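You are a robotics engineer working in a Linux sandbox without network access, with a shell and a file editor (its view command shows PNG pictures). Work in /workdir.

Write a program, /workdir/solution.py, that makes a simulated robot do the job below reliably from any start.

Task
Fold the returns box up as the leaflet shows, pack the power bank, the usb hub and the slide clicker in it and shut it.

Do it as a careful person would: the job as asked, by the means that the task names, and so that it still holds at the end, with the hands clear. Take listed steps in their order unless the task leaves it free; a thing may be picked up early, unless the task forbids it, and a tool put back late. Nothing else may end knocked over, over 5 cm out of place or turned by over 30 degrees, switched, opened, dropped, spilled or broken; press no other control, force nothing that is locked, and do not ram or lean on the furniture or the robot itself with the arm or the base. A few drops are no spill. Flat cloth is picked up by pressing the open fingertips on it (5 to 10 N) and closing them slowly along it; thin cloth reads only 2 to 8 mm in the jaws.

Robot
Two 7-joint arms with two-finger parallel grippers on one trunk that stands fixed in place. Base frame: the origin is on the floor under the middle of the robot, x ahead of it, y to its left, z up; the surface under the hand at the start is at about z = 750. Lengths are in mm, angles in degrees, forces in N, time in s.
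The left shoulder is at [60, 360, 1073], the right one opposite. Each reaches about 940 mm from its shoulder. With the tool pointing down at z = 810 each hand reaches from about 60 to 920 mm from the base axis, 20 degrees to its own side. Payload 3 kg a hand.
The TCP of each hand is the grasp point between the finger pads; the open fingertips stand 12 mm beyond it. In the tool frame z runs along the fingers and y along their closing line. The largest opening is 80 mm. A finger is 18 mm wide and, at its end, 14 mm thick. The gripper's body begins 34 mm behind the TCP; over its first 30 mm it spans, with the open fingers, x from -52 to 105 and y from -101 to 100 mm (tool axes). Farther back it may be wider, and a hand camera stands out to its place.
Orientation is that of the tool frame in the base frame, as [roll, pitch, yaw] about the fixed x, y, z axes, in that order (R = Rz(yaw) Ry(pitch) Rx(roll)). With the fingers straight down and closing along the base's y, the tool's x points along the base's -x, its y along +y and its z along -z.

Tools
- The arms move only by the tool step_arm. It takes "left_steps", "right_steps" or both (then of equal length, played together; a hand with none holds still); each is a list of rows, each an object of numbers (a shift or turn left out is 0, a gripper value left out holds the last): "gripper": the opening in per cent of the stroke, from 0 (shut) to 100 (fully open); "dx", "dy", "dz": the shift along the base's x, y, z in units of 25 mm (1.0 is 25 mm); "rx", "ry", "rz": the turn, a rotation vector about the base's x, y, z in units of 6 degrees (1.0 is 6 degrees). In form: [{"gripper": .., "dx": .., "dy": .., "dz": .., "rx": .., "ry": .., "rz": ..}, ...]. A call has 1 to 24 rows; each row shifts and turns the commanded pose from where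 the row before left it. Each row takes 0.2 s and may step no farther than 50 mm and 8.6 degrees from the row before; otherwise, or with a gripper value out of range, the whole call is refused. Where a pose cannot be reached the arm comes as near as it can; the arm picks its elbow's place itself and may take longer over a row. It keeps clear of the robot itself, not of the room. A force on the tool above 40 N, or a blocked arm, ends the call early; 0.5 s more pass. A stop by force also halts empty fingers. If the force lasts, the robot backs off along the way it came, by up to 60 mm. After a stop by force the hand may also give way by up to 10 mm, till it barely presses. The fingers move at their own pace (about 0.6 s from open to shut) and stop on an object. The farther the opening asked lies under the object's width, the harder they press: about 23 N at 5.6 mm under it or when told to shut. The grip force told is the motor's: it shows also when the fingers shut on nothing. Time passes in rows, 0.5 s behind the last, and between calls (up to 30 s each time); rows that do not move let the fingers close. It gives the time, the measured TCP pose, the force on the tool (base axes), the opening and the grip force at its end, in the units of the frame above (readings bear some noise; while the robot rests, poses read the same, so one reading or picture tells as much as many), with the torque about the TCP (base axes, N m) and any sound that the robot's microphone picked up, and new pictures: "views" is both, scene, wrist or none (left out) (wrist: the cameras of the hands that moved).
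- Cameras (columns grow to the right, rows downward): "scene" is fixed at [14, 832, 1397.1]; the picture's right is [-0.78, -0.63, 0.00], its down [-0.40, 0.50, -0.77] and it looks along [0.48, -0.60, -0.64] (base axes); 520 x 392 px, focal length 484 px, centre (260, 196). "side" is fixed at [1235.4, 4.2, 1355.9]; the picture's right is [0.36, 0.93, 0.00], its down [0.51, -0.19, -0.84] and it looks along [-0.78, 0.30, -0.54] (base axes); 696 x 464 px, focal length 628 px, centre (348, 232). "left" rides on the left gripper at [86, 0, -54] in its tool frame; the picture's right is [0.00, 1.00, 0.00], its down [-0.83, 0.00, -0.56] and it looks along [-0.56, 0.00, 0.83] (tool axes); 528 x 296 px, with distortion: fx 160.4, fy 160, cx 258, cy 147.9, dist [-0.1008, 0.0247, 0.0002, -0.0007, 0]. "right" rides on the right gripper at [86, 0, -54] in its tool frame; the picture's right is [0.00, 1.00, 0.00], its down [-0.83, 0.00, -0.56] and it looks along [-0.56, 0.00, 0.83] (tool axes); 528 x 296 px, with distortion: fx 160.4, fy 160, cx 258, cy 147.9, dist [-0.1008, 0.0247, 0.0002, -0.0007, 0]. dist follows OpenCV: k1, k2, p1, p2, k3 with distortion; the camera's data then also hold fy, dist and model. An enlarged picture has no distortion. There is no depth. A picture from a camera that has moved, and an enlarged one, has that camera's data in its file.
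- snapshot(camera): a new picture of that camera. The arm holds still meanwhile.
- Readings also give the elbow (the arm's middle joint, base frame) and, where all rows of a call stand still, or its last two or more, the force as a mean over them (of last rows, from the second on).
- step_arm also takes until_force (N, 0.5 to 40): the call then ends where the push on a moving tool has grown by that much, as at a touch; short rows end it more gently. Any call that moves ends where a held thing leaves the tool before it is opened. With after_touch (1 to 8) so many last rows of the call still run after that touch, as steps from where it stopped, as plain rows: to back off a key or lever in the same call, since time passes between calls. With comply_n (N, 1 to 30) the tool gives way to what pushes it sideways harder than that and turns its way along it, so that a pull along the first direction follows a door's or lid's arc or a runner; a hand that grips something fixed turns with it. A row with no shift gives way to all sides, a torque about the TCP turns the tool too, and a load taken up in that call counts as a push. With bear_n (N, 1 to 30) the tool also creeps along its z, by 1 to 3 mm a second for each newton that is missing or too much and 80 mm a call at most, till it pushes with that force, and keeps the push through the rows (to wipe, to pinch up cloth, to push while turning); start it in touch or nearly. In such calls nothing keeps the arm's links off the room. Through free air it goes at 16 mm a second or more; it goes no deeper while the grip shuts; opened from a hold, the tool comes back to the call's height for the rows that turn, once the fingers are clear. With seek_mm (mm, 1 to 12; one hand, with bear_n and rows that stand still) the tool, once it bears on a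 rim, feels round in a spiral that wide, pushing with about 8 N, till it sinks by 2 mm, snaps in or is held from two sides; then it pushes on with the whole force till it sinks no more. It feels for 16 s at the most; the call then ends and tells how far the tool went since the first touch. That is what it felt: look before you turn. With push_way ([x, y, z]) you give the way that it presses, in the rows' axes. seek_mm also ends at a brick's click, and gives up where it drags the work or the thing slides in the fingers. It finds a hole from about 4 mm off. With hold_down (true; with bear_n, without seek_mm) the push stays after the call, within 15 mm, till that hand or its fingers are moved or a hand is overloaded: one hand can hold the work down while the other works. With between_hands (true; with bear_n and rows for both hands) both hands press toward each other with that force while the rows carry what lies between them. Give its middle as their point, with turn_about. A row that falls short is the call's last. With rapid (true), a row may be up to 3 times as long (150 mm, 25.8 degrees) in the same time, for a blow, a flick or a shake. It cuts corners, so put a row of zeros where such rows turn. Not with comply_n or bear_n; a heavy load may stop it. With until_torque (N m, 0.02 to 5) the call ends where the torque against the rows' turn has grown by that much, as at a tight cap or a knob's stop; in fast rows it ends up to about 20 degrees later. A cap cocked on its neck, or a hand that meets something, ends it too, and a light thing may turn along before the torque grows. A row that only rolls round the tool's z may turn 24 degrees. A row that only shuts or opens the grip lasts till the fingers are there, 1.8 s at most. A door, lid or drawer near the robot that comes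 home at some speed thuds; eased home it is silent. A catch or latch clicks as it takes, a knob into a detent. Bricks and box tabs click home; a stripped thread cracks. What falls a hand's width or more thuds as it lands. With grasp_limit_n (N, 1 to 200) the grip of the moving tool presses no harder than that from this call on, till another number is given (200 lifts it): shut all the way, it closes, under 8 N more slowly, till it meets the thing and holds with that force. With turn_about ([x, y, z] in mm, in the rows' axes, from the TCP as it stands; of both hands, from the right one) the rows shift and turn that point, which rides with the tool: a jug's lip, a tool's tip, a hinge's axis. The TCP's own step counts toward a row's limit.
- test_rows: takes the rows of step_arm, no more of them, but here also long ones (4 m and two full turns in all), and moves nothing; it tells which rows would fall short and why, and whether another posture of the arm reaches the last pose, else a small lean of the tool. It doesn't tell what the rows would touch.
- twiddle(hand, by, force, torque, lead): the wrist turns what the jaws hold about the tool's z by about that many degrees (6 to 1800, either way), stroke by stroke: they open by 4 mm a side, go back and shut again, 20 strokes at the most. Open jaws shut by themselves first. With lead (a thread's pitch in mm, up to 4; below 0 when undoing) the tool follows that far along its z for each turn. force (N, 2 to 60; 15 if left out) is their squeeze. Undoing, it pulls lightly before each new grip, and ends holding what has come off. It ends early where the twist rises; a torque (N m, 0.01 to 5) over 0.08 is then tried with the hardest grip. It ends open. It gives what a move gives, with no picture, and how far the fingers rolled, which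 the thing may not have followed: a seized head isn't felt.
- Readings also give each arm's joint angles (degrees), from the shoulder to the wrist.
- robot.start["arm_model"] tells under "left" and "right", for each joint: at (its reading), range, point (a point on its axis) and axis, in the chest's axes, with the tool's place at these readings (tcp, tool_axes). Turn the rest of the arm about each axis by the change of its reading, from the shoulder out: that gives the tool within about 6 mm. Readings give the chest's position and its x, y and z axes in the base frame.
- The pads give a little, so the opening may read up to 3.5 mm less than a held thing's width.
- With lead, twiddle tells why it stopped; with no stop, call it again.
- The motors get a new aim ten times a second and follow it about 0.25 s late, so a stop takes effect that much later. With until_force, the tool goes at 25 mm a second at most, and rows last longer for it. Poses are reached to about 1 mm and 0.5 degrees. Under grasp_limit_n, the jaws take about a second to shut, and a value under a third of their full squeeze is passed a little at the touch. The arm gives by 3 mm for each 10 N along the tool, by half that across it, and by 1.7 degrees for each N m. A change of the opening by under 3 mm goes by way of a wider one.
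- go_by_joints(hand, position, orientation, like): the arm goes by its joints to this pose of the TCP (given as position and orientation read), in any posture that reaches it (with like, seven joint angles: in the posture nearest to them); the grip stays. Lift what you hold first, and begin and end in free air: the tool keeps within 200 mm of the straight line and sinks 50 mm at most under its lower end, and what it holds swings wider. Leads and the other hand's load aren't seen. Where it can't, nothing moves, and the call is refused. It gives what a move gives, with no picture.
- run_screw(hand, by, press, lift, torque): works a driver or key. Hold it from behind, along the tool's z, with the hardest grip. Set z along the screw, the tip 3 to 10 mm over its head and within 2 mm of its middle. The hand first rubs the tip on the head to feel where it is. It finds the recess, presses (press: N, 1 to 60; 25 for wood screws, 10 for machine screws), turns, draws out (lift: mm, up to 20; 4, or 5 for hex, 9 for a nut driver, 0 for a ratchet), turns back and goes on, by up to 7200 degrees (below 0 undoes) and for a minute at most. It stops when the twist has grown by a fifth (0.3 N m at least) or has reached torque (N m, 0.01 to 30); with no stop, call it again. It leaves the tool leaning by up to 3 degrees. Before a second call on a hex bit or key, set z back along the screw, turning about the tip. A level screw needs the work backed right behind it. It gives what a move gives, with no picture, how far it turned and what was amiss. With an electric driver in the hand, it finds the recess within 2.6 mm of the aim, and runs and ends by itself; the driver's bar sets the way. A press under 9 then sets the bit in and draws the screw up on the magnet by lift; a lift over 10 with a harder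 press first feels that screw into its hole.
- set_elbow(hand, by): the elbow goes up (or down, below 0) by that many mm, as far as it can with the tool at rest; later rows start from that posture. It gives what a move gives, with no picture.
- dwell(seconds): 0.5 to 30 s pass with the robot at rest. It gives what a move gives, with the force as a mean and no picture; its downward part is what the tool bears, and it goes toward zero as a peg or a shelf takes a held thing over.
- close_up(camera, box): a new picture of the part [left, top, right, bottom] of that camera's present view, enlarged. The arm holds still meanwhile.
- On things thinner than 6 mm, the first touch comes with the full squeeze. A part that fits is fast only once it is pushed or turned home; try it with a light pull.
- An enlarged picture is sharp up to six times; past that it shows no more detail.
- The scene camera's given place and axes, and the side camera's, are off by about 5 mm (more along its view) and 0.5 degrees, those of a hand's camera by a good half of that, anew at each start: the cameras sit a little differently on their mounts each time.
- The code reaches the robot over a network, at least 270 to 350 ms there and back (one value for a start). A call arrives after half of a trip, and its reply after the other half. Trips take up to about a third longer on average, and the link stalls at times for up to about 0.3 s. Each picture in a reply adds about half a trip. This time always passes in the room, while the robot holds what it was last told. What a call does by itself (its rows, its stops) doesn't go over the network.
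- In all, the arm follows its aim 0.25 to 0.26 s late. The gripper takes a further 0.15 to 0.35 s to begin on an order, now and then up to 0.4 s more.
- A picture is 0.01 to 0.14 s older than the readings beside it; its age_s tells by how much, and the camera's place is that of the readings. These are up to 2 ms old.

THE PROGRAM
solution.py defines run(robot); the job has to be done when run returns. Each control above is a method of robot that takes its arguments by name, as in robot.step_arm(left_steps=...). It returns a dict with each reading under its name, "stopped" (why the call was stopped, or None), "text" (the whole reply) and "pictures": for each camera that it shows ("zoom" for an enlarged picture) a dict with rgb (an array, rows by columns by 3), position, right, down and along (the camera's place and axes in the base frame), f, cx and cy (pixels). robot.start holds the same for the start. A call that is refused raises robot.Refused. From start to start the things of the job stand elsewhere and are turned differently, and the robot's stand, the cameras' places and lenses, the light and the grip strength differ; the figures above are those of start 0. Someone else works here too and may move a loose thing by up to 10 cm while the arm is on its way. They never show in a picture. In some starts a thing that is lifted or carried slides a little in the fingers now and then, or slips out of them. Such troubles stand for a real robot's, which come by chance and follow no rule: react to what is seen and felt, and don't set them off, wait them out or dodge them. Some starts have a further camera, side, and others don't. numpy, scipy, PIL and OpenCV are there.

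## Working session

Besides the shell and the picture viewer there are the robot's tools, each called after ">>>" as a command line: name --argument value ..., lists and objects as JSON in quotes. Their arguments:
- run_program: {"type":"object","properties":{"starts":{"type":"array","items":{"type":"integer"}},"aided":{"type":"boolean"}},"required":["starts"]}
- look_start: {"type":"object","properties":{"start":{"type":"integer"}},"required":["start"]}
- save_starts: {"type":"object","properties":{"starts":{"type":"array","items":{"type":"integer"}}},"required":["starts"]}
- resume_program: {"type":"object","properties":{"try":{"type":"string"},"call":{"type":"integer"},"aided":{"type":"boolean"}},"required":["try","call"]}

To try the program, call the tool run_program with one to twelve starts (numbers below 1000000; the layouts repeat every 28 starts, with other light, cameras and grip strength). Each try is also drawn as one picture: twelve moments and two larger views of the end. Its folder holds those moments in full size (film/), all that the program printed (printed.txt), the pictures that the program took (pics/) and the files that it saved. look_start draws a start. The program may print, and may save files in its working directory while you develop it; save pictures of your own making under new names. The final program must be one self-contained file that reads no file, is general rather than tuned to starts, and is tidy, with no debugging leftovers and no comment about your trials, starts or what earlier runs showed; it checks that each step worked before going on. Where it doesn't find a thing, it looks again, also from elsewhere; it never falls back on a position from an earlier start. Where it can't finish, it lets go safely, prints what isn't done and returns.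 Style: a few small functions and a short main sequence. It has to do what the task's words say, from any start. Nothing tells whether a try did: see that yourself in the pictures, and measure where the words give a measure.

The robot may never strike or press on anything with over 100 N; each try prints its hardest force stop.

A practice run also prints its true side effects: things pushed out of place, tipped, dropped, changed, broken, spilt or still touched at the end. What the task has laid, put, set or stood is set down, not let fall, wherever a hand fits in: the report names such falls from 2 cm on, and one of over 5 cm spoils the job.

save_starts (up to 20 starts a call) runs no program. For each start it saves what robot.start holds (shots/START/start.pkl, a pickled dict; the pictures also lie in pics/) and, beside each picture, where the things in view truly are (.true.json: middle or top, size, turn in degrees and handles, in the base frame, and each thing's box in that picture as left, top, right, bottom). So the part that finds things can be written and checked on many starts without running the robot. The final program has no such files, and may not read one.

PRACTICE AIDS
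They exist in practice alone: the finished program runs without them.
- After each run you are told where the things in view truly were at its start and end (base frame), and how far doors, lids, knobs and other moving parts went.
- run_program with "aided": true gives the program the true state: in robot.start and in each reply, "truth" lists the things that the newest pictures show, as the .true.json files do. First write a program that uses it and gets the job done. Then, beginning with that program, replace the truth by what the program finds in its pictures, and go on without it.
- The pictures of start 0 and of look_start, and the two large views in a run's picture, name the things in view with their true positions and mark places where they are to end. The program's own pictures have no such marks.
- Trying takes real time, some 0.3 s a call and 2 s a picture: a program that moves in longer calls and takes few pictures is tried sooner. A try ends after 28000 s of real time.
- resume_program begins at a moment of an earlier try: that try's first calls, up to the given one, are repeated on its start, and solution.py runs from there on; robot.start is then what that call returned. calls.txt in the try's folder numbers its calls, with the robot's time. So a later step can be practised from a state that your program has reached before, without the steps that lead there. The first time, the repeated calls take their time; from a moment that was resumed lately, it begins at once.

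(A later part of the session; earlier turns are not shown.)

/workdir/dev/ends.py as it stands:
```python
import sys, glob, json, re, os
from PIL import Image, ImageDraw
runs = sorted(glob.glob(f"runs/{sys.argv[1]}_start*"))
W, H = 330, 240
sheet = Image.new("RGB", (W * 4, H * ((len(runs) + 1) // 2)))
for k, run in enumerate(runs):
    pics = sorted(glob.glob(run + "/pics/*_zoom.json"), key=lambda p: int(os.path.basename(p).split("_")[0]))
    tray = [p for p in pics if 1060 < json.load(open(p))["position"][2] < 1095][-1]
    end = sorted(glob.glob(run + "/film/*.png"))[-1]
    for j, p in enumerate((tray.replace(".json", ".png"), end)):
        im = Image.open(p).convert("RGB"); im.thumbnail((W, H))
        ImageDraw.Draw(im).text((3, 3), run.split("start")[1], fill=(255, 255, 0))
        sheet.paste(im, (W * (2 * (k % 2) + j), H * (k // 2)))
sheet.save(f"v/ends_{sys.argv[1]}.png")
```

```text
truly, at the end (base frame, mm): returns box middle [490.0, 1.0, 751.0], turned -89.0 degrees; power bank middle [490.0, 65.0, 763.0], turned -89.0 degrees; returns box inside top [492.0, 1.0, 753.0], turned -89.0 degrees; usb hub middle [492.0, 5.0, 762.0], turned 1.0 degrees; slide clicker middle [493.0, -51.0, 763.0], turned -89.0 degrees; returns box right lid wing middle [493.0, -97.0, 782.0], turned to 87.9 degrees (shut 90.0, open 0.0); returns box right side middle [492.0, -101.0, 777.0], turned to 89.7 degrees (shut 90.0, open 0.0); returns box right front ear middle [418.0, -73.0, 777.0], turned to 89.6 degrees (shut 90.0, open 0.0); returns box right back ear middle [565.0, -71.0, 777.0], turned to 90.0 degrees (shut 90.0, open 0.0); returns box wall top middle [417.0, 0.0, 803.0], turned to 86.2 degrees (shut 90.0, open 0.0); returns box lid middle [495.0, 1.0, 802.0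], turned to 90.1 degrees (shut 90.0, open 0.0); returns box lid flap middle [429.0, 0.0, 781.0], turned to 103.3 degrees (shut 90.0, open 0.0); returns box inner wall middle [421.0, 0.0, 778.0], turned to 92.9 degrees (shut 90.0, open 0.0); returns box front wall middle [414.0, 0.0, 777.0], turned to 89.4 degrees (shut 90.0, open 0.0)
truly, parts that move: returns box lid turns from 90 (shut) to 0 (open) degrees: 0 at the start, -0.1 to 90.1 on the way, 90.1 at the end; returns box back wall turns from 90 (shut) to 0 (open) degrees: -0 at the start, -0.8 to 43.8 on the way, 38.4 at the end; returns box right lid wing turns from 90 (shut) to 0 (open) degrees: 0 at the start, -0.1 to 99.5 on the way, 87.9 at the end; returns box right back ear turns from 90 (shut) to 0 (open) degrees: 0 at the start, -45 to 150.1 on the way, 90 at the end; returns box lid flap turns from 90 (shut) to 0 (open) degrees: 0 at the start, 0 to 172 on the way, 103.3 at the end; returns box left lid wing turns from 90 (shut) to 0 (open) degrees: 0 at the start, 0 to 100.7 on the way, 87.9 at the end; returns box left back ear turns from 90 (shut) to 0 (open) degrees: 0 at the start, -49.8 to 151.2 on the way, 90 at the end; returns box right side turns from 90 (shut) to 0 (open) degrees: 0 at the start, 0 to 150.8 on the way, 89.7 at the end
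The box is folded up, packed and shut.

start 1085: the program ran to its end; ended at 1334 s after 487 calls; force stops 0; side effects: none; picture: runs/089_start1085/film.png
truly, at the start (base frame, mm): returns box middle [572.0, 77.0, 751.0], turned -30.0 degrees; power bank middle [495.0, -182.0, 760.0], turned -177.0 degrees; returns box inside top [573.0, 78.0, 753.0], turned -30.0 degrees; usb hub middle [761.0, -2.0, 759.0], turned 80.0 degrees; slide clicker middle [568.0, -214.0, 760.0], turned 8.0 degrees; returns box left lid wing middle [570.0, 310.0, 751.0], turned to 0.0 degrees (shut 90.0, open 0.0); returns box lid middle [670.0, 250.0, 751.0], turned to 0.0 degrees (shut 90.0, open 0.0); returns box left back ear middle [511.0, 228.0, 751.0], turned to 0.0 degrees (shut 90.0, open 0.0); returns box back wall middle [622.0, 166.0, 751.0], turned to -0.0 degrees (shut 90.0, open 0.0); returns box lid flap middle [715.0, 331.0, 751.0], turned to 0.0 degrees (shut 90.0, open 0.0); returns box left side middle [461.0, 139.0, 751.0], turned to 0.0 degrees (shut 90.0, open 0.0); returns box right lid wing middle [773.0, 195.0, 751.0], turned to 0.0 degrees (shut 90.0, open 0.0); returns box right back ear middle [732.0, 103.0, 751.0], turned to 0.0 degrees (shut 90.0, open 0.0); returns box inner wall middle [493.0, -62.0, 751.0], turned to -0.0 degrees (shut 90.0, open 0.0); returns box right front ear middle [632.0, -75.0, 751.0], turned to -0.0 degrees (shut 90.0, open 0.0); returns box right side middle [682.0, 14.0, 751.0], turned to 0.0 degrees (shut 90.0, open 0.0)
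truly, at the end (base frame, mm): returns box middle [541.0, 2.0, 751.0], turned -88.0 degrees; power bank middle [541.0, 66.0, 763.0], turned 91.0 degrees; returns box inside top [543.0, 2.0, 753.0], turned -88.0 degrees; usb hub middle [542.0, 7.0, 762.0], turned 1.0 degrees; slide clicker middle [546.0, -53.0, 763.0], turned -89.0 degrees; returns box right lid wing middle [545.0, -95.0, 783.0], turned to 87.9 degrees (shut 90.0, open 0.0); returns box right side middle [544.0, -99.0, 777.0], turned to 89.4 degrees (shut 90.0, open 0.0); returns box right front ear middle [470.0, -72.0, 777.0], turned to 89.6 degrees (shut 90.0, open 0.0); returns box wall top middle [467.0, 0.0, 803.0], turned to 86.1 degrees (shut 90.0, open 0.0); returns box lid middle [545.0, 2.0, 802.0], turned to 89.9 degrees (shut 90.0, open 0.0); returns box right back ear middle [616.0, -69.0, 777.0], turned to 90.0 degrees (shut 90.0, open 0.0); returns box lid flap middle [479.0, 0.0, 781.0], turned to 103.3 degrees (shut 90.0, open 0.0); returns box inner wall middle [471.0, 0.0, 778.0], turned to 93.0 degrees (shut 90.0, open 0.0); returns box front wall middle [464.0, 0.0, 777.0], turned to 89.4 degrees (shut 90.0, open 0.0)
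truly, parts that move: returns box left lid wing turns from 90 (shut) to 0 (open) degrees: 0 at the start, 0 to 100.9 on the way, 87.9 at the end; returns box lid turns from 90 (shut) to 0 (open) degrees: 0 at the start, -0.1 to 89.9 on the way, 89.9 at the end; returns box left back ear turns from 90 (shut) to 0 (open) degrees: 0 at the start, -53.9 to 151.1 on the way, 90 at the end; returns box back wall turns from 90 (shut) to 0 (open) degrees: -0 at the start, -0.7 to 44.1 on the way, 38.6 at the end; returns box lid flap turns from 90 (shut) to 0 (open) degrees: 0 at the start, 0 to 172 on the way, 103.3 at the end; returns box left side turns from 90 (shut) to 0 (open) degrees: 0 at the start, 0 to 153.3 on the way, 89.8 at the end; returns box right lid wing turns from 90 (shut) to 0 (open) degrees: 0 at the start, -0.1 to 104.7 on the way, 87.9 at the end; returns box right back ear turns from 90 (shut) to 0 (open) degrees: 0 at the start, -39.2 to 150.9 on the way, 90 at the end
The box is folded up, packed and shut.

start 1086: the program ran to its end; ended at 1426 s after 504 calls; force stops 0; side effects: none; picture: runs/089_start1086/film.png
truly, at the start (base frame, mm): returns box middle [627.0, 332.0, 751.0], turned -19.0 degrees; power bank middle [442.0, -60.0, 760.0], turned -13.0 degrees; returns box inside top [628.0, 334.0, 753.0], turned -19.0 degrees; usb hub middle [718.0, 89.0, 759.0], turned -146.0 degrees; slide clicker middle [592.0, -18.0, 760.0], turned 25.0 degrees; returns box left front ear middle [474.0, 276.0, 751.0], turned to -0.0 degrees (shut 90.0, open 0.0); returns box left side middle [507.0, 373.0, 751.0], turned to 0.0 degrees (shut 90.0, open 0.0); returns box left back ear middle [540.0, 469.0, 751.0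], turned to 0.0 degrees (shut 90.0, open 0.0); returns box inner wall middle [576.0, 181.0, 751.0], turned to -0.0 degrees (shut 90.0, open 0.0); returns box front wall middle [595.0, 235.0, 751.0], turned to -0.0 degrees (shut 90.0, open 0.0); returns box wall top middle [585.0, 208.0, 751.0], turned to -0.0 degrees (shut 90.0, open 0.0); returns box back wall middle [660.0, 429.0, 751.0], turned to -0.0 degrees (shut 90.0, open 0.0); returns box left lid wing middle [582.0, 561.0, 751.0], turned to 0.0 degrees (shut 90.0, open 0.0); returns box right front ear middle [715.0, 194.0, 751.0], turned to -0.0 degrees (shut 90.0, open 0.0); returns box lid middle [691.0, 521.0, 751.0], turned to 0.0 degrees (shut 90.0, open 0.0); returns box right side middle [748.0, 291.0, 751.0], turned to 0.0 degrees (shut 90.0, open 0.0)
truly, at the end (base frame, mm): returns box middle [433.0, 3.0, 751.0], turned -90.0 degrees; power bank middle [438.0, 70.0, 763.0], turned -90.0 degrees; returns box inside top [435.0, 3.0, 753.0], turned -90.0 degrees; usb hub middle [434.0, 9.0, 762.0], turned 180.0 degrees; slide clicker middle [433.0, -49.0, 763.0], turned -90.0 degrees; returns box right lid wing middle [434.0, -94.0, 783.0], turned to 87.8 degrees (shut 90.0, open 0.0); returns box right side middle [433.0, -98.0, 777.0], turned to 89.4 degrees (shut 90.0, open 0.0); returns box right back ear middle [506.0, -70.0, 777.0], turned to 90.0 degrees (shut 90.0, open 0.0); returns box right front ear middle [360.0, -69.0, 777.0], turned to 89.6 degrees (shut 90.0, open 0.0); returns box lid middle [437.0, 3.0, 803.0], turned to 89.2 degrees (shut 90.0, open 0.0); returns box wall top middle [359.0, 3.0, 803.0], turned to 84.5 degrees (shut 90.0, open 0.0); returns box lid flap middle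 [371.0, 3.0, 783.0], turned to 103.3 degrees (shut 90.0, open 0.0)
truly, parts that move: returns box left front ear turns from 90 (shut) to 0 (open) degrees: -0 at the start, -49.1 to 151.5 on the way, 89.6 at the end; returns box left side turns from 90 (shut) to 0 (open) degrees: 0 at the start, 0 to 151.9 on the way, 89.9 at the end; returns box left back ear turns from 90 (shut) to 0 (open) degrees: 0 at the start, -49.1 to 150.6 on the way, 90 at the end; returns box inner wall turns from 90 (shut) to 0 (open) degrees: -0 at the start, -10.1 to 109.9 on the way, 94.6 at the end; returns box front wall turns from 90 (shut) to 0 (open) degrees: -0 at the start, -0.6 to 90.5 on the way, 89.5 at the end; returns box wall top turns from 90 (shut) to 0 (open) degrees: -0 at the start, -7.2 to 97.4 on the way, 84.5 at the end; returns box back wall turns from 90 (shut) to 0 (open) degrees: -0 at the start, -1.1 to 88.7 on the way, 88.7 at the end; returns box left lid wing turns from 90 (shut) to 0 (open) degrees: 0 at the start, 0 to 101.9 on the way, 87.9 at the end
The box is folded up, packed and shut.

start 1087: the program ran to its end; ended at 1316 s after 472 calls; force stops 0; side effects: none; picture: runs/089_start1087/film.png
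truly, at the start (base frame, mm): returns box middle [585.0, 135.0, 751.0], turned 11.0 degrees; power bank middle [499.0, -226.0, 760.0], turned 97.0 degrees; returns box inside top [585.0, 137.0, 753.0], turned 11.0 degrees; usb hub middle [627.0, -144.0, 759.0], turned -26.0 degrees; slide clicker middle [814.0, -116.0, 760.0], turned -57.0 degrees; returns box back wall middle [565.0, 235.0, 751.0], turned to -0.0 degrees (shut 90.0, open 0.0); returns box left back ear middle [441.0, 210.0, 751.0], turned to 0.0 degrees (shut 90.0, open 0.0); returns box left side middle [460.0, 110.0, 751.0], turned to 0.0 degrees (shut 90.0, open 0.0); returns box lid middle [546.0, 331.0, 751.0], turned to 0.0 degrees (shut 90.0, open 0.0); returns box left lid wing middle [431.0, 311.0, 751.0], turned to 0.0 degrees (shut 90.0, open 0.0); returns box front wall middle [605.0, 35.0, 751.0], turned to -0.0 degrees (shut 90.0, open 0.0); returns box right back ear middle [690.0, 259.0, 751.0], turned to 0.0 degrees (shut 90.0, open 0.0); returns box left front ear middle [480.0, 10.0, 751.0], turned to -0.0 degrees (shut 90.0, open 0.0); returns box right side middle [710.0, 160.0, 751.0], turned to 0.0 degrees (shut 90.0, open 0.0); returns box wall top middle [610.0, 6.0, 751.0], turned to -0.0 degrees (shut 90.0, open 0.0); returns box right lid wing middle [660.0, 356.0, 751.0], turned to 0.0 degrees (shut 90.0, open 0.0)
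truly, at the end (base frame, mm): returns box middle [539.0, 1.0, 751.0], turned -88.0 degrees; power bank middle [542.0, 66.0, 763.0], turned 91.0 degrees; returns box inside top [541.0, 1.0, 753.0], turned -88.0 degrees; usb hub middle [542.0, 5.0, 762.0], turned 1.0 degrees; slide clicker middle [543.0, -51.0, 763.0], turned -89.0 degrees; returns box right lid wing middle [544.0, -96.0, 783.0], turned to 87.8 degrees (shut 90.0, open 0.0); returns box right side middle [542.0, -100.0, 777.0], turned to 89.3 degrees (shut 90.0, open 0.0); returns box right front ear middle [468.0, -73.0, 777.0], turned to 89.6 degrees (shut 90.0, open 0.0); returns box wall top middle [466.0, -1.0, 803.0], turned to 85.7 degrees (shut 90.0, open 0.0); returns box lid middle [544.0, 2.0, 802.0], turned to 89.8 degrees (shut 90.0, open 0.0); returns box right back ear middle [615.0, -69.0, 777.0], turned to 90.0 degrees (shut 90.0, open 0.0); returns box lid flap middle [477.0, -1.0, 781.0], turned to 103.3 degrees (shut 90.0, open 0.0); returns box inner wall middle [469.0, -1.0, 778.0], turned to 93.5 degrees (shut 90.0, open 0.0); returns box front wall middle [462.0, -1.0, 777.0], turned to 89.4 degrees (shut 90.0, open 0.0)
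truly, parts that move: returns box back wall turns from 90 (shut) to 0 (open) degrees: -0 at the start, -0.7 to 43.5 on the way, 39.2 at the end; returns box left back ear turns from 90 (shut) to 0 (open) degrees: 0 at the start, -48.5 to 151.2 on the way, 90 at the end; returns box left side turns from 90 (shut) to 0 (open) degrees: 0 at the start, 0 to 151.7 on the way, 89.7 at the end; returns box lid turns from 90 (shut) to 0 (open) degrees: 0 at the start, -0.1 to 89.8 on the way, 89.8 at the end; returns box left lid wing turns from 90 (shut) to 0 (open) degrees: 0 at the start, 0 to 102 on the way, 87.9 at the end; returns box front wall turns from 90 (shut) to 0 (open) degrees: -0 at the start, -1 to 90.5 on the way, 89.4 at the end; returns box right back ear turns from 90 (shut) to 0 (open) degrees: 0 at the start, -36.9 to 151 on the way, 90 at the end; returns box left front ear turns from 90 (shut) to 0 (open) degrees: -0 at the start, -48.5 to 151.1 on the way, 89.6 at the end
The box is folded up, packed and shut.
```

```bash
cd /workdir && md5sum solution.py solution_088.py && ls && python3 dev/ends.py 089 && wc -l solution.py
```

```text
d41a9137e7a5d16a55a80c73e5aa2fbd  solution.py
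d41a9137e7a5d16a55a80c73e5aa2fbd  solution_088.py
__pycache__
ck
dev
geo.py
mk.sh
mont.py
out.txt
pics
pr.sh
runs
shots
solution.py
solution_067.py
solution_070.py
solution_072.py
solution_080.py
solution_088.py
src
src_063
src_064
src_065
src_066
src_067
src_070
src_072
src_078
src_079
src_080
src_087
src_088
start0
summ.py
v
1310 solution.py
```

View /workdir/v/ends_089.png

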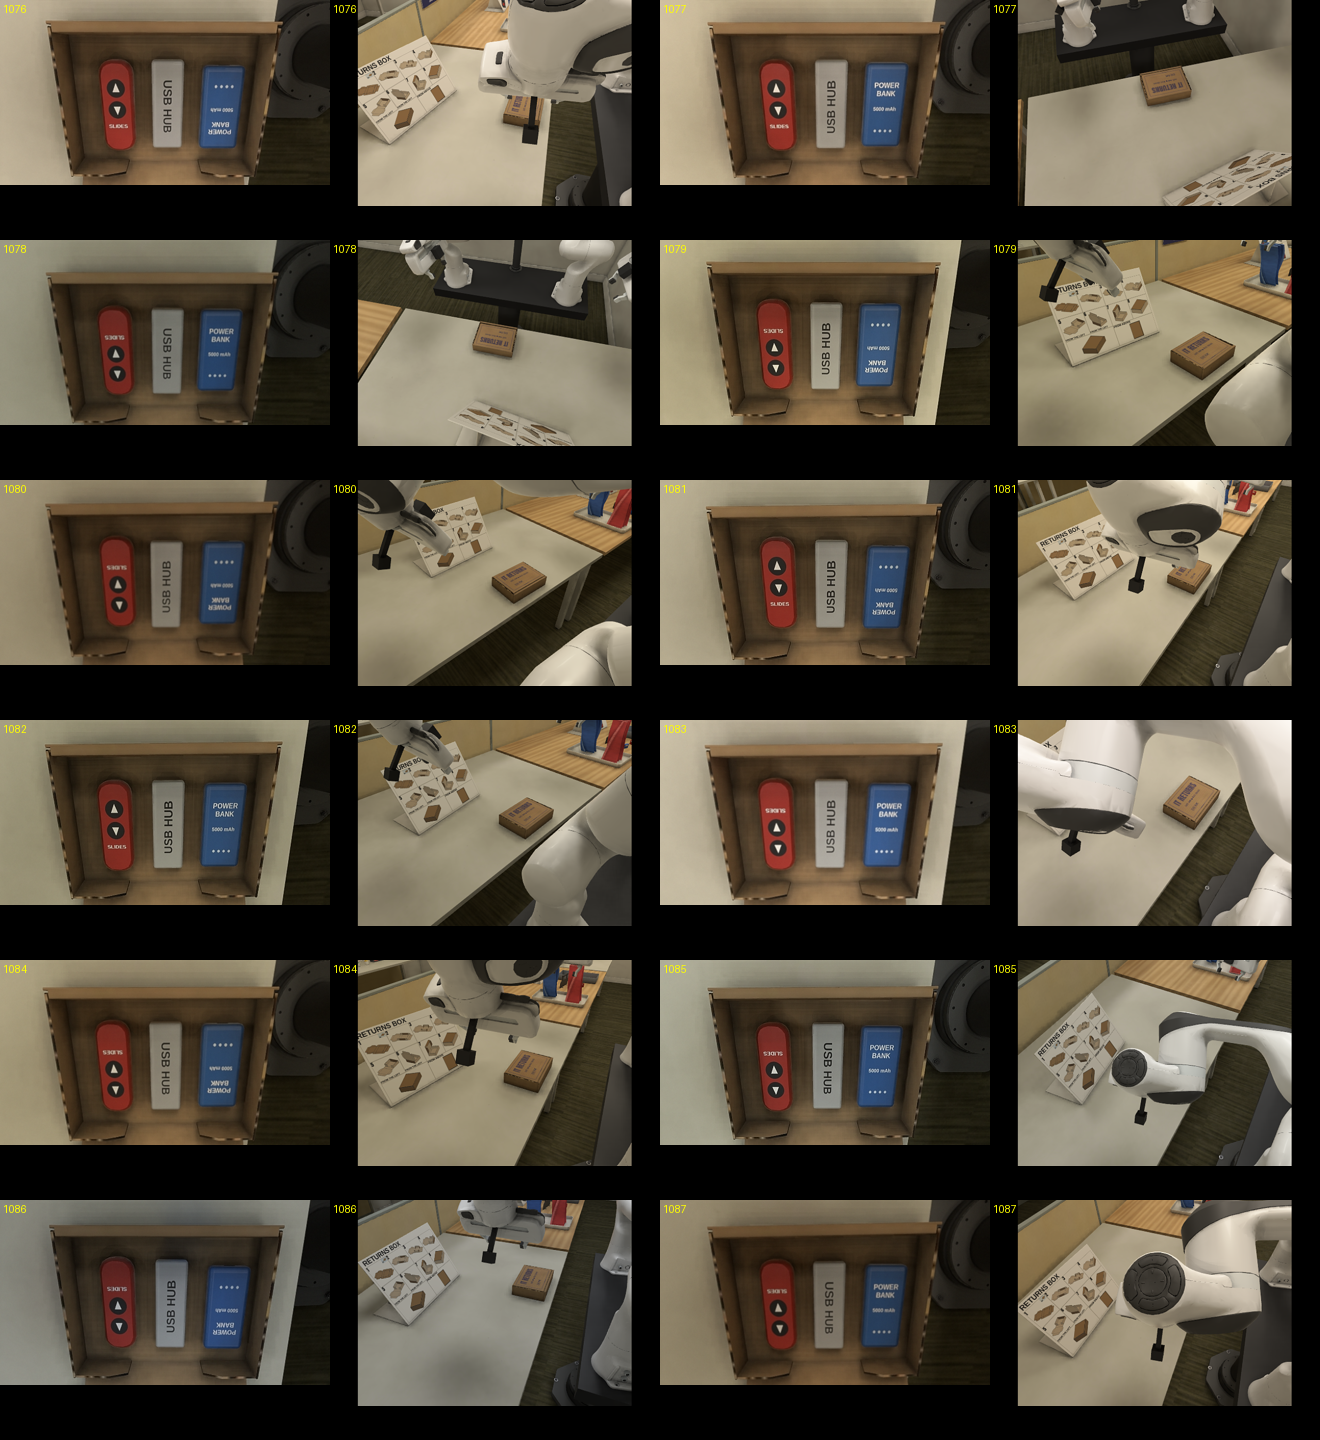

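```bash
cd /workdir && sed -n 1,450p solution.py
```

```text
"""Folds the returns box, packs the three items in it and shuts it.

Places on the box are given as (u, v, z) from the middle of its base: u across it, v toward
its lid, z up from the table. While it is folded, its "near" side faces the robot.
"""
import math
from collections import namedtuple
from contextlib import suppress

import cv2
import numpy as np
from scipy.spatial.transform import Rotation

TABLE = 750.0
X, Y, Z = np.eye(3)
HANDS = ("left", "right")
HARD = 200


class Trouble(Exception):
    """A step did not go as planned."""


class Slip(Trouble):
    """The fingers lost what they pressed on."""


# ---------------------------------------------------------------- geometry

def vec(*values):
    return np.array(values, float)


def cos_sin(degrees):
    return vec(math.cos(math.radians(degrees)), math.sin(math.radians(degrees)))


def heading(way):
    return math.degrees(math.atan2(way[1], way[0]))


def turn(axis, degrees):
    return Rotation.from_rotvec(np.divide(axis, np.linalg.norm(axis)) * math.radians(degrees)).as_matrix()


def upright(yaw, lean=(0, 0)):
    """Fingers down, the camera looking toward yaw, the wrist leaning by so many degrees toward x and y."""
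    axes = turn(Z, yaw) @ np.diag([-1.0, 1.0, -1.0])
    amount = math.hypot(*lean)
    return turn([-lean[1], lean[0], 0], amount) @ axes if amount else axes


class Pose:
    """Place and axes of a hand's TCP, with the opening in mm (None keeps it)."""

    def __init__(self, point, axes, gap=None):
        self.point, self.axes, self.gap = np.asarray(point, float), axes, gap

    def shifted(self, by):
        return Pose(self.point + by, self.axes, self.gap)

    def opened(self, gap):
        return Pose(self.point, self.axes, gap)

    def swung(self, centre, axis, degrees):
        rotation = turn(axis, degrees)
        return Pose(centre + rotation @ (self.point - centre), rotation @ self.axes, self.gap)


class Frame:
    """A frame that lies on the table."""

    def __init__(self, x, y, yaw):
        self.origin, self.yaw, self.axes = vec(x, y, TABLE), yaw, turn(Z, yaw)

    def point(self, *local):
        return self.origin + self.axes @ vec(*local)

    def local(self, point):
        return (point - self.origin) @ self.axes

    def child(self, x, y, yaw=0):
        return Frame(*self.point(x, y, 0)[:2], self.yaw + yaw)

    def toward(self, goal, share):
        x, y, _ = self.origin + share * (goal.origin - self.origin)
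        return Frame(x, y, self.yaw + share * (goal.yaw - self.yaw))

    def tip(self, local, axes, gap=None, edge=0):
        """The pose that has the fingertips' middle (or their edge, along the tool's x) there."""
        return Pose(self.point(*(vec(*local) - axes @ vec(edge, 0, 12))), self.axes @ axes, gap)

    def touch(self, local, axes, gap, way):
        """The pose that has the fingertips' foremost edge or corner, in that way, there."""
        corners = np.array([[x, y, 12] for x in (-9, 9) for y in (-14 - gap / 2, 14 + gap / 2)]) @ axes.T
        foremost = corners[corners @ way > max(corners @ way) - 0.5].mean(0)
        return Pose(self.point(*(vec(*local) - foremost)), self.axes @ axes, gap)


# ---------------------------------------------------------------- arms

class Arms:
    """Moves the hands through poses and keeps the newest readings."""

    def __init__(self, robot):
        self.robot, self.reading = robot, robot.start
        self.aim, self.clicks = {}, 0
        self.sync(*HANDS)

    def call(self, control, **arguments):
        try:
            reply = getattr(self.robot, control)(**arguments)
        except self.robot.Refused as refusal:
            self.sync(*HANDS)
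            raise Trouble(str(refusal))
        if "left_position" in reply:
            self.reading = reply
        self.clicks += sum(line.count("click") for line in reply["text"].split("\n") if line.startswith("heard"))
        return reply

    def pose(self, hand):
        axes = Rotation.from_euler("xyz", self.reading[hand + "_orientation"], degrees=True)
        return Pose(self.reading[hand + "_position"], axes.as_matrix())

    def force(self, hand):
        return vec(*self.reading[hand + "_wrist_force"])

    def gap(self, hand):
        return self.reading[hand + "_opening"]

    def sync(self, *hands):
        self.aim.update({hand: self.pose(hand) for hand in hands})

    def wait(self, seconds):
        self.call("dwell", seconds=seconds)

    def rows(self, ways, mm, deg):
        """The rows that take each hand through its poses, the hands keeping step."""
        rows = {hand: [] for hand in ways}
        for k in range(max(map(len, ways.values()))):
            legs = {}
            for hand, way in ways.items():
                start, goal = self.aim[hand], way[min(k, len(way) - 1)]
                spin = Rotation.from_matrix(goal.axes @ start.axes.T).as_rotvec(degrees=True)
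                legs[hand] = (goal.point - start.point, spin, goal.gap)
                self.aim[hand] = goal
            count = max(1, *(math.ceil(max(np.linalg.norm(shift) / mm, np.linalg.norm(spin) / deg))
                             for shift, spin, _ in legs.values()))
            for hand, (shift, spin, gap) in legs.items():
                row = dict(zip(("dx", "dy", "dz", "rx", "ry", "rz"), (np.r_[shift / 25, spin / 6] / count).tolist()))
                if gap is not None:
                    row["gripper"] = float(np.clip(gap / 0.8, 0, 100))
                rows[hand] += [row] * count
        return rows

    def move(self, mm=40, deg=8, rest=0, until=None, grip=None, **ways):
        """Takes each named hand through its pose or poses; true if it ended at a touch of `until` newtons."""
        limits = {name: force for name, force in (("until_force", until), ("grasp_limit_n", grip)) if force}
        ways = {hand: way if isinstance(way, list) else [way] for hand, way in ways.items()}
        rows = {hand: steps + [{"dx": 0.0}] * rest for hand, steps in self.rows(ways, mm, deg).items()}
        for first in range(0, max(map(len, rows.values())), 24):
            steps = {hand + "_steps": steps[first:first + 24] for hand, steps in rows.items()}
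            reply = self.call("step_arm", **steps, **limits)
            short = [line for line in reply["text"].split("\n") if "out of reach" in line]
            if reply["stopped"] or short:
                self.sync(*HANDS)
                reason = reply["stopped"] or short[0]
                if "as much as was asked" in reason:
                    return True
                raise (Slip if "left the tool" in reason else Trouble)(reason)
        return False

    def follow(self, stages, **how):
        """Moves both hands through a list of pairs of poses."""
        self.move(**how, **{hand: [stage[hand] for stage in stages] for hand in HANDS})

    def travel(self, over=90, exact=True, **goals):
        """Up to this height over the table, across, and down to poses in free air."""
        ways = {}
        for hand, goal in goals.items():
            start, height = self.aim[hand], TABLE + over + 12
            up, across = (np.r_[end.point[:2], max(end.point[2], height)] for end in (start, goal))
            yaw = (wrist_yaw(hand, start.axes) + wrist_yaw(hand, goal.axes)) / 2
            ways[hand] = [Pose(up, start.axes), Pose((up + across) / 2, upright(yaw), goal.gap),
                          Pose(across, goal.axes, goal.gap), goal]
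        self.move(rest=1, **ways)
        if exact:
            self.correct(*goals)

    def correct(self, *hands):
        """Makes up for what the hands stand short of their poses."""
        goals = {hand: self.aim[hand] for hand in hands}
        self.sync(*hands)
        self.move(**goals)

    def bear(self, hand, force):
        """Lowers a hand that is in touch till it pushes down with about that force."""
        for _ in range(3):
            missing = force - self.force(hand)[2]
            if missing < 2:
                break
            self.move(mm=1.5, rest=2, **{hand: self.aim[hand].shifted(-Z * min(missing, 12) / 2.8)})

    def let_go(self, hand, gap=40):
        self.move(rest=3, grip=HARD, **{hand: self.aim[hand].opened(gap)})
        self.move(mm=15, **{hand: self.aim[hand].shifted(45 * Z)})

    def unwind(self):
        """Brings both arms, with the hands where they are, into the elbow-up posture from which they reach best."""
        for hand in HANDS:
            pose = {name: self.reading[f"{hand}_{name}"] for name in ("position", "orientation")}
            wrist = self.reading[hand + "_joint angles"][5:]
            with suppress(Trouble):
                self.call("go_by_joints", hand=hand, like=[0, -25, 0, 130, 0, *wrist], **pose)
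        self.sync(*HANDS)

    def back_off(self):
        """After trouble: eases both grips and draws the hands back and up."""
        for hand in HANDS:
            try:
                gap = self.gap(hand) + (16 if self.gap(hand) < 12 else 40)
                self.move(rest=3, grip=HARD, **{hand: self.aim[hand].opened(gap)})
                back = self.aim[hand].shifted(-25 * self.aim[hand].axes[:, 2])
                self.move(mm=6, **{hand: [back, back.shifted(35 * Z)]})
            except Trouble as trouble:
                print(f"The {hand} hand could not back off: {trouble}")


def attempt(step, arms, *arguments):
    """Takes a step, and backs off if it goes wrong; true if it ran to its end."""
    try:
        step(arms, *arguments)
        return True
    except Trouble as trouble:
        print(f"{step.__name__}: {trouble}")
        arms.back_off()
        return False


def wrist_yaw(hand, axes):
    """The yaw of these axes, within the range that this hand's wrist turns through."""
    lowest = -265 if hand == "left" else -95
    yaw = heading((axes[0, 0] - axes[1, 1], axes[1, 0] + axes[0, 1])) + 180
    return (yaw - lowest) % 360 + lowest


# ---------------------------------------------------------------- the things

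SIDE, WALL, EAR, WING, FLAP, HIGH = 101.6, 76.5, 73.2, 97.0, 270.6, 51.1

# A tint is the log of red over green and of green over blue, less the table's.
Item = namedtuple("Item", "name length width height chamfer tint")
ITEMS = (Item("power bank", 92, 44, 20, 3, vec(-0.36, -0.47)),
         Item("usb hub", 96, 34, 19, 2, vec(-0.027, -0.087)),
         Item("slide clicker", 100, 36, 20, 9, vec(0.8, 0.02)))


def cut_blank():
    """Each panel's parent, the way outward from its crease, and its flat outline, which starts on the crease."""
    def band(v0, v1, half0, half1):
        return [(-half0, v0), (half0, v0), (half1, v1), (-half1, v1)]

    panels = {"base": (None, -Y, band(WALL, -WALL, SIDE, SIDE)),
              "front wall": ("base", -Y, band(-WALL, -127.6, 103, 103)),
              "wall top": ("front wall", -Y, band(-127.6, -134.4, 100, 100)),
              "inner wall": ("wall top", -Y, band(-134.4, -185, 99.5, 96)),
              "back wall": ("base", Y, band(WALL, 127.7, 103, 103)),
              "lid": ("back wall", Y, band(127.7, FLAP, 98, 98)),
              "flap": ("lid", Y, band(FLAP, 313, 92, 81))}
    side = np.array([(SIDE, -73.5), (SIDE, 73.5), (153, 73.5), (153, -73.5)])
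    wing = np.array([(WING, 134), (108, 137), (118, 143), (131, 158), (141, 181), (141, 247), (WING, 263)])
    ear = np.array([(105, EAR), (151, EAR), (151, 112), (141, 132), (105, 132)])
    for name, u in (("near", -1), ("far", 1)):
        panels[name + " side"] = ("base", u * X, side * (u, 1))
        panels[name + " wing"] = ("lid", u * X, wing * (u, 1))
        for end, v in (("front", -1), ("back", 1)):
            panels[f"{name} {end} ear"] = (name + " side", v * Y, ear * (u, v))
    return panels


PANELS = cut_blank()


def prism(outline, height):
    return np.array([(x, y, z) for z in (0, height) for x, y in outline])


def item_solid(item, place, floor=0):
    """The item's corners, drawn in a little for its rounded edges."""
    x, y, cut = item.length / 2 - 1.2, item.width / 2 - 1.2, item.chamfer
    outline = [(a * corner[0], b * corner[1]) for a in (-1, 1) for b in (-1, 1) for corner in ((x - cut, y), (x, y - cut))]
    return prism(outline, item.height - 1) @ place.axes.T + place.point(0, 0, floor)


class Box(Frame):
    """The box's place, the angle of each panel's crease, and whether it lies tipped onto its back wall."""

    def __init__(self, x, y, yaw, angles=None, tipped=False):
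        super().__init__(x, y, yaw)
        self.angles, self.tipped = {**dict.fromkeys(PANELS, 0.0), **(angles or {})}, tipped
        self.angles["base"] = self["back wall"] if tipped else 0.0

    def __getitem__(self, panel):
        return self.angles[panel]

    def changed(self, angles=None, place=None):
        place = place or self
        return Box(*place.origin[:2], place.yaw, {**self.angles, **(angles or {})}, self.tipped)

    def rocked(self):
        return Box(*self.origin[:2], self.yaw, self.angles, not self.tipped)

    def height(self):
        return np.vstack(self.solids())[:, 2].max() - TABLE

    def holds(self, points):
        return (abs(self.local(points))[:, :2] < (SIDE + 4, WALL + 4)).all()

    def solids(self):
        """The corners of every panel, in the base frame."""
        placed, solids = {None: (self.axes, self.origin)}, []
        for name, (parent, outward, outline) in PANELS.items():
            axes, origin = placed[parent]
            fold, crease = turn((outward[1], -outward[0], 0), self[name]), vec(*outline[0], 1.5)
            placed[name] = axes @ fold, origin + axes @ (crease - fold @ crease)
            solids.append(prism(outline, 3) @ placed[name][0].T + placed[name][1])
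        return solids


# ---------------------------------------------------------------- seeing

CAMERA = vec(86, 0, -54)
CAMERA_AXES = np.array([[0, 1, 0], [-0.83, 0, -0.56], [-0.56, 0, 0.83]]).T
CELL = 4
GRID = np.stack([*np.meshgrid(np.arange(160, 1080, CELL), np.arange(-520, 760, CELL), indexing="ij"),
                 np.full((920 // CELL, 1280 // CELL), TABLE)], -1)


def looking(camera, target):
    """The hand's pose that has its camera at that place and the target in view beside the fingers."""
    way = np.subtract(target, camera)
    yaw, slant = heading(way), heading((-way[2], math.hypot(*way[:2]))) - 20
    axes = upright(yaw, -slant * cos_sin(yaw))
    return Pose(camera - axes @ CAMERA, axes, 80)


class Camera:
    """What is learnt of a hand's camera: the errors of its mount and lens, and the table's colour as it shows it."""

    def __init__(self):
        self.error, self.white = np.zeros(7), None


class View:
    """An undistorted picture from a hand's camera."""

    def __init__(self, camera, picture):
        self.camera, self.place = camera, vec(*picture["position"])
        self.axes = np.array([picture[name] for name in ("right", "down", "along")]).T
        self.focal, self.centre = picture["f"], vec(picture["cx"], picture["cy"]) - 0.5
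        self.rgb = cv2.GaussianBlur(picture["rgb"].astype(np.float32), (0, 0), 0.5) + 3
        down, right = (np.indices(self.rgb.shape[:2]) - self.centre[::-1, None, None]) / self.focal
        self.clear = ((down < 0.25) | (abs(right) < 0.32) & (down < 0.7)).astype(np.float32)
        if camera.white is None:
            colours = self.on_table(self.rgb)[(self.on_table(self.clear) > 0.9) & (abs(GRID[..., 0] - 620) < 140)]
            camera.white = np.median(colours[colours[:, 2] > np.percentile(colours[:, 2], 60)], 0)
        self.rgb *= camera.white[1] / camera.white
        table = (abs(self.tints()).max(-1) < 0.05) & (self.rgb[..., 1] > 0.6 * camera.white[1])
        if table.mean() > 0.1:
            self.rgb *= np.median(self.rgb[table][:, 1:2] / self.rgb[table], 0)
        floor = (self.rgb[..., 1] < 0.4 * camera.white[1]) & (self.rgb[..., 0] < 1.12 * self.rgb[..., 1])
        floor = cv2.dilate(cv2.erode(cv2.medianBlur(floor.astype(np.uint8), 3), np.ones((3, 3))), np.ones((11, 11)))
        self.weight = self.clear * (1 - 0.75 * floor).astype(np.float32)

    def project(self, points):
        shift, spin, zoom = np.split(self.camera.error, [3, 6])
        local = ((points - self.place) @ self.axes - shift) @ Rotation.from_rotvec(spin, degrees=True).as_matrix()
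        return self.focal * (1 + zoom) * local[..., :2] / np.maximum(local[..., 2:], 5) + self.centre

    def on_table(self, image, height=0):
        """The image as seen from straight above, on the grid."""
        return cv2.remap(image, self.project(GRID + height * Z).astype(np.float32), None, cv2.INTER_LINEAR)

    def tints(self):
        return np.log(self.rgb[..., :2] / self.rgb[..., 1:])

    def card(self):
        """How much each pixel looks like card, from 0 to 1; the table takes on some of that colour in the box's shade."""
        red, green, blue = cv2.split(self.rgb)
        share = (red - green) / (0.125 * red + 2)
        olive = np.maximum(0, (green - blue) / (0.2 * green + 2) - 1.3 * share - 0.3)
        shade = 0.09 + np.clip(1.7 * (0.6 - green / self.camera.white[1]), 0, 0.45)
        return np.clip(np.minimum((share - shade) / (1 - shade) - olive, 8 - 2.5 * share), 0, 1)

    def like(self, item):
        """How much each pixel has the item's colour, from 0 to 1."""
        tint = self.tints() / (item.tint @ item.tint)
        along, across = tint @ item.tint, abs(tint @ (item.tint[::-1] * (1, -1)))
        share = np.minimum(1.5 * along - 0.25, 4.5 - 1.5 * along) - np.maximum(0, 1.5 * across - 0.4 - along / 3)
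        share = np.clip(share, 0, 1) * (self.rgb.max(-1) > 0.2 * self.camera.white[1])
        return cv2.GaussianBlur(share.astype(np.float32), (0, 0), 0.8)

    def outline(self, solids, fine):
        shapes = np.split(self.project(np.vstack(solids)), np.cumsum([len(solid) for solid in solids[:-1]]))
        return shadow(shapes, self.clear.shape, fine)


def shadow(shapes, size, fine=1):
    """How much of each pixel the shapes' hulls cover, drawn so many times finer."""
    canvas = np.zeros((size[0] * fine, size[1] * fine), np.uint8)
    for shape in shapes:
        corners = np.clip(((shape + 0.5) * fine - 0.5) * 16, -1e6, 1e6).round().astype(np.int32)
        cv2.fillConvexPoly(canvas, cv2.convexHull(corners), 255, shift=4)
    return cv2.resize(canvas, size[::-1], interpolation=cv2.INTER_AREA).astype(np.float32) / 255


def search(views, masks, solids, yaws, height=0, where=True):
    """The place on the table where the masks look most like these solids from above, and how well."""
    weights = [view.on_table(view.clear, height) / np.sum((GRID - view.place) ** 2, -1) ** 2 for view in views]
    seen = sum(view.on_table(mask, height) * weight for view, mask, weight in zip(views, masks, weights))
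    seen = (seen / (sum(weights) + 1e-20)).astype(np.float32)
    half = int(np.abs(np.vstack(solids)[:, :2]).max() * 1.2 / CELL) + 6
    best = (-1, None)
    for yaw in yaws:
        inside = shadow([(solid @ turn(Z, yaw).T)[:, 1::-1] / CELL + half for solid in solids], (2 * half + 1,) * 2, 2)
        ring = cv2.dilate(inside, np.ones((7, 7))) - inside
        score = cv2.filter2D(seen, -1, inside / inside.sum() - ring / ring.sum(), borderType=cv2.BORDER_CONSTANT) * where
        cell = np.unravel_index(score.argmax(), score.shape)
        if score[cell] > best[0]:
            best = (score[cell], Frame(*GRID[cell][:2], yaw))
    return best


def table_edge(views):
    """The x at which the dark floor gives way to the table."""
    light = sum(view.on_table(view.clear * (view.rgb[..., 1] > 0.5 * view.camera.white[1])) for view in views)
    light = (light / (sum(view.on_table(view.clear) for view in views) + 0.01))[:100, abs(GRID[0, :, 1]) < 360].mean(1)
    return GRID[3 + np.argmax(light[6:] + light[4:-2] - light[2:-4] - light[:-6]), 0, 0]


class Fit:
    """Compares the masks with the outline of a model, whose solids depend on some values."""

    def __init__(self, views, masks, model):
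        self.views, self.masks, self.model = views, masks, model

    def misfit(self, values, scale):
        solids, parts = self.model(values), []
        for view, mask in zip(self.views, self.masks):
            part = (view.outline(solids, 3 if scale == 1 else 1) - mask) * view.weight
```

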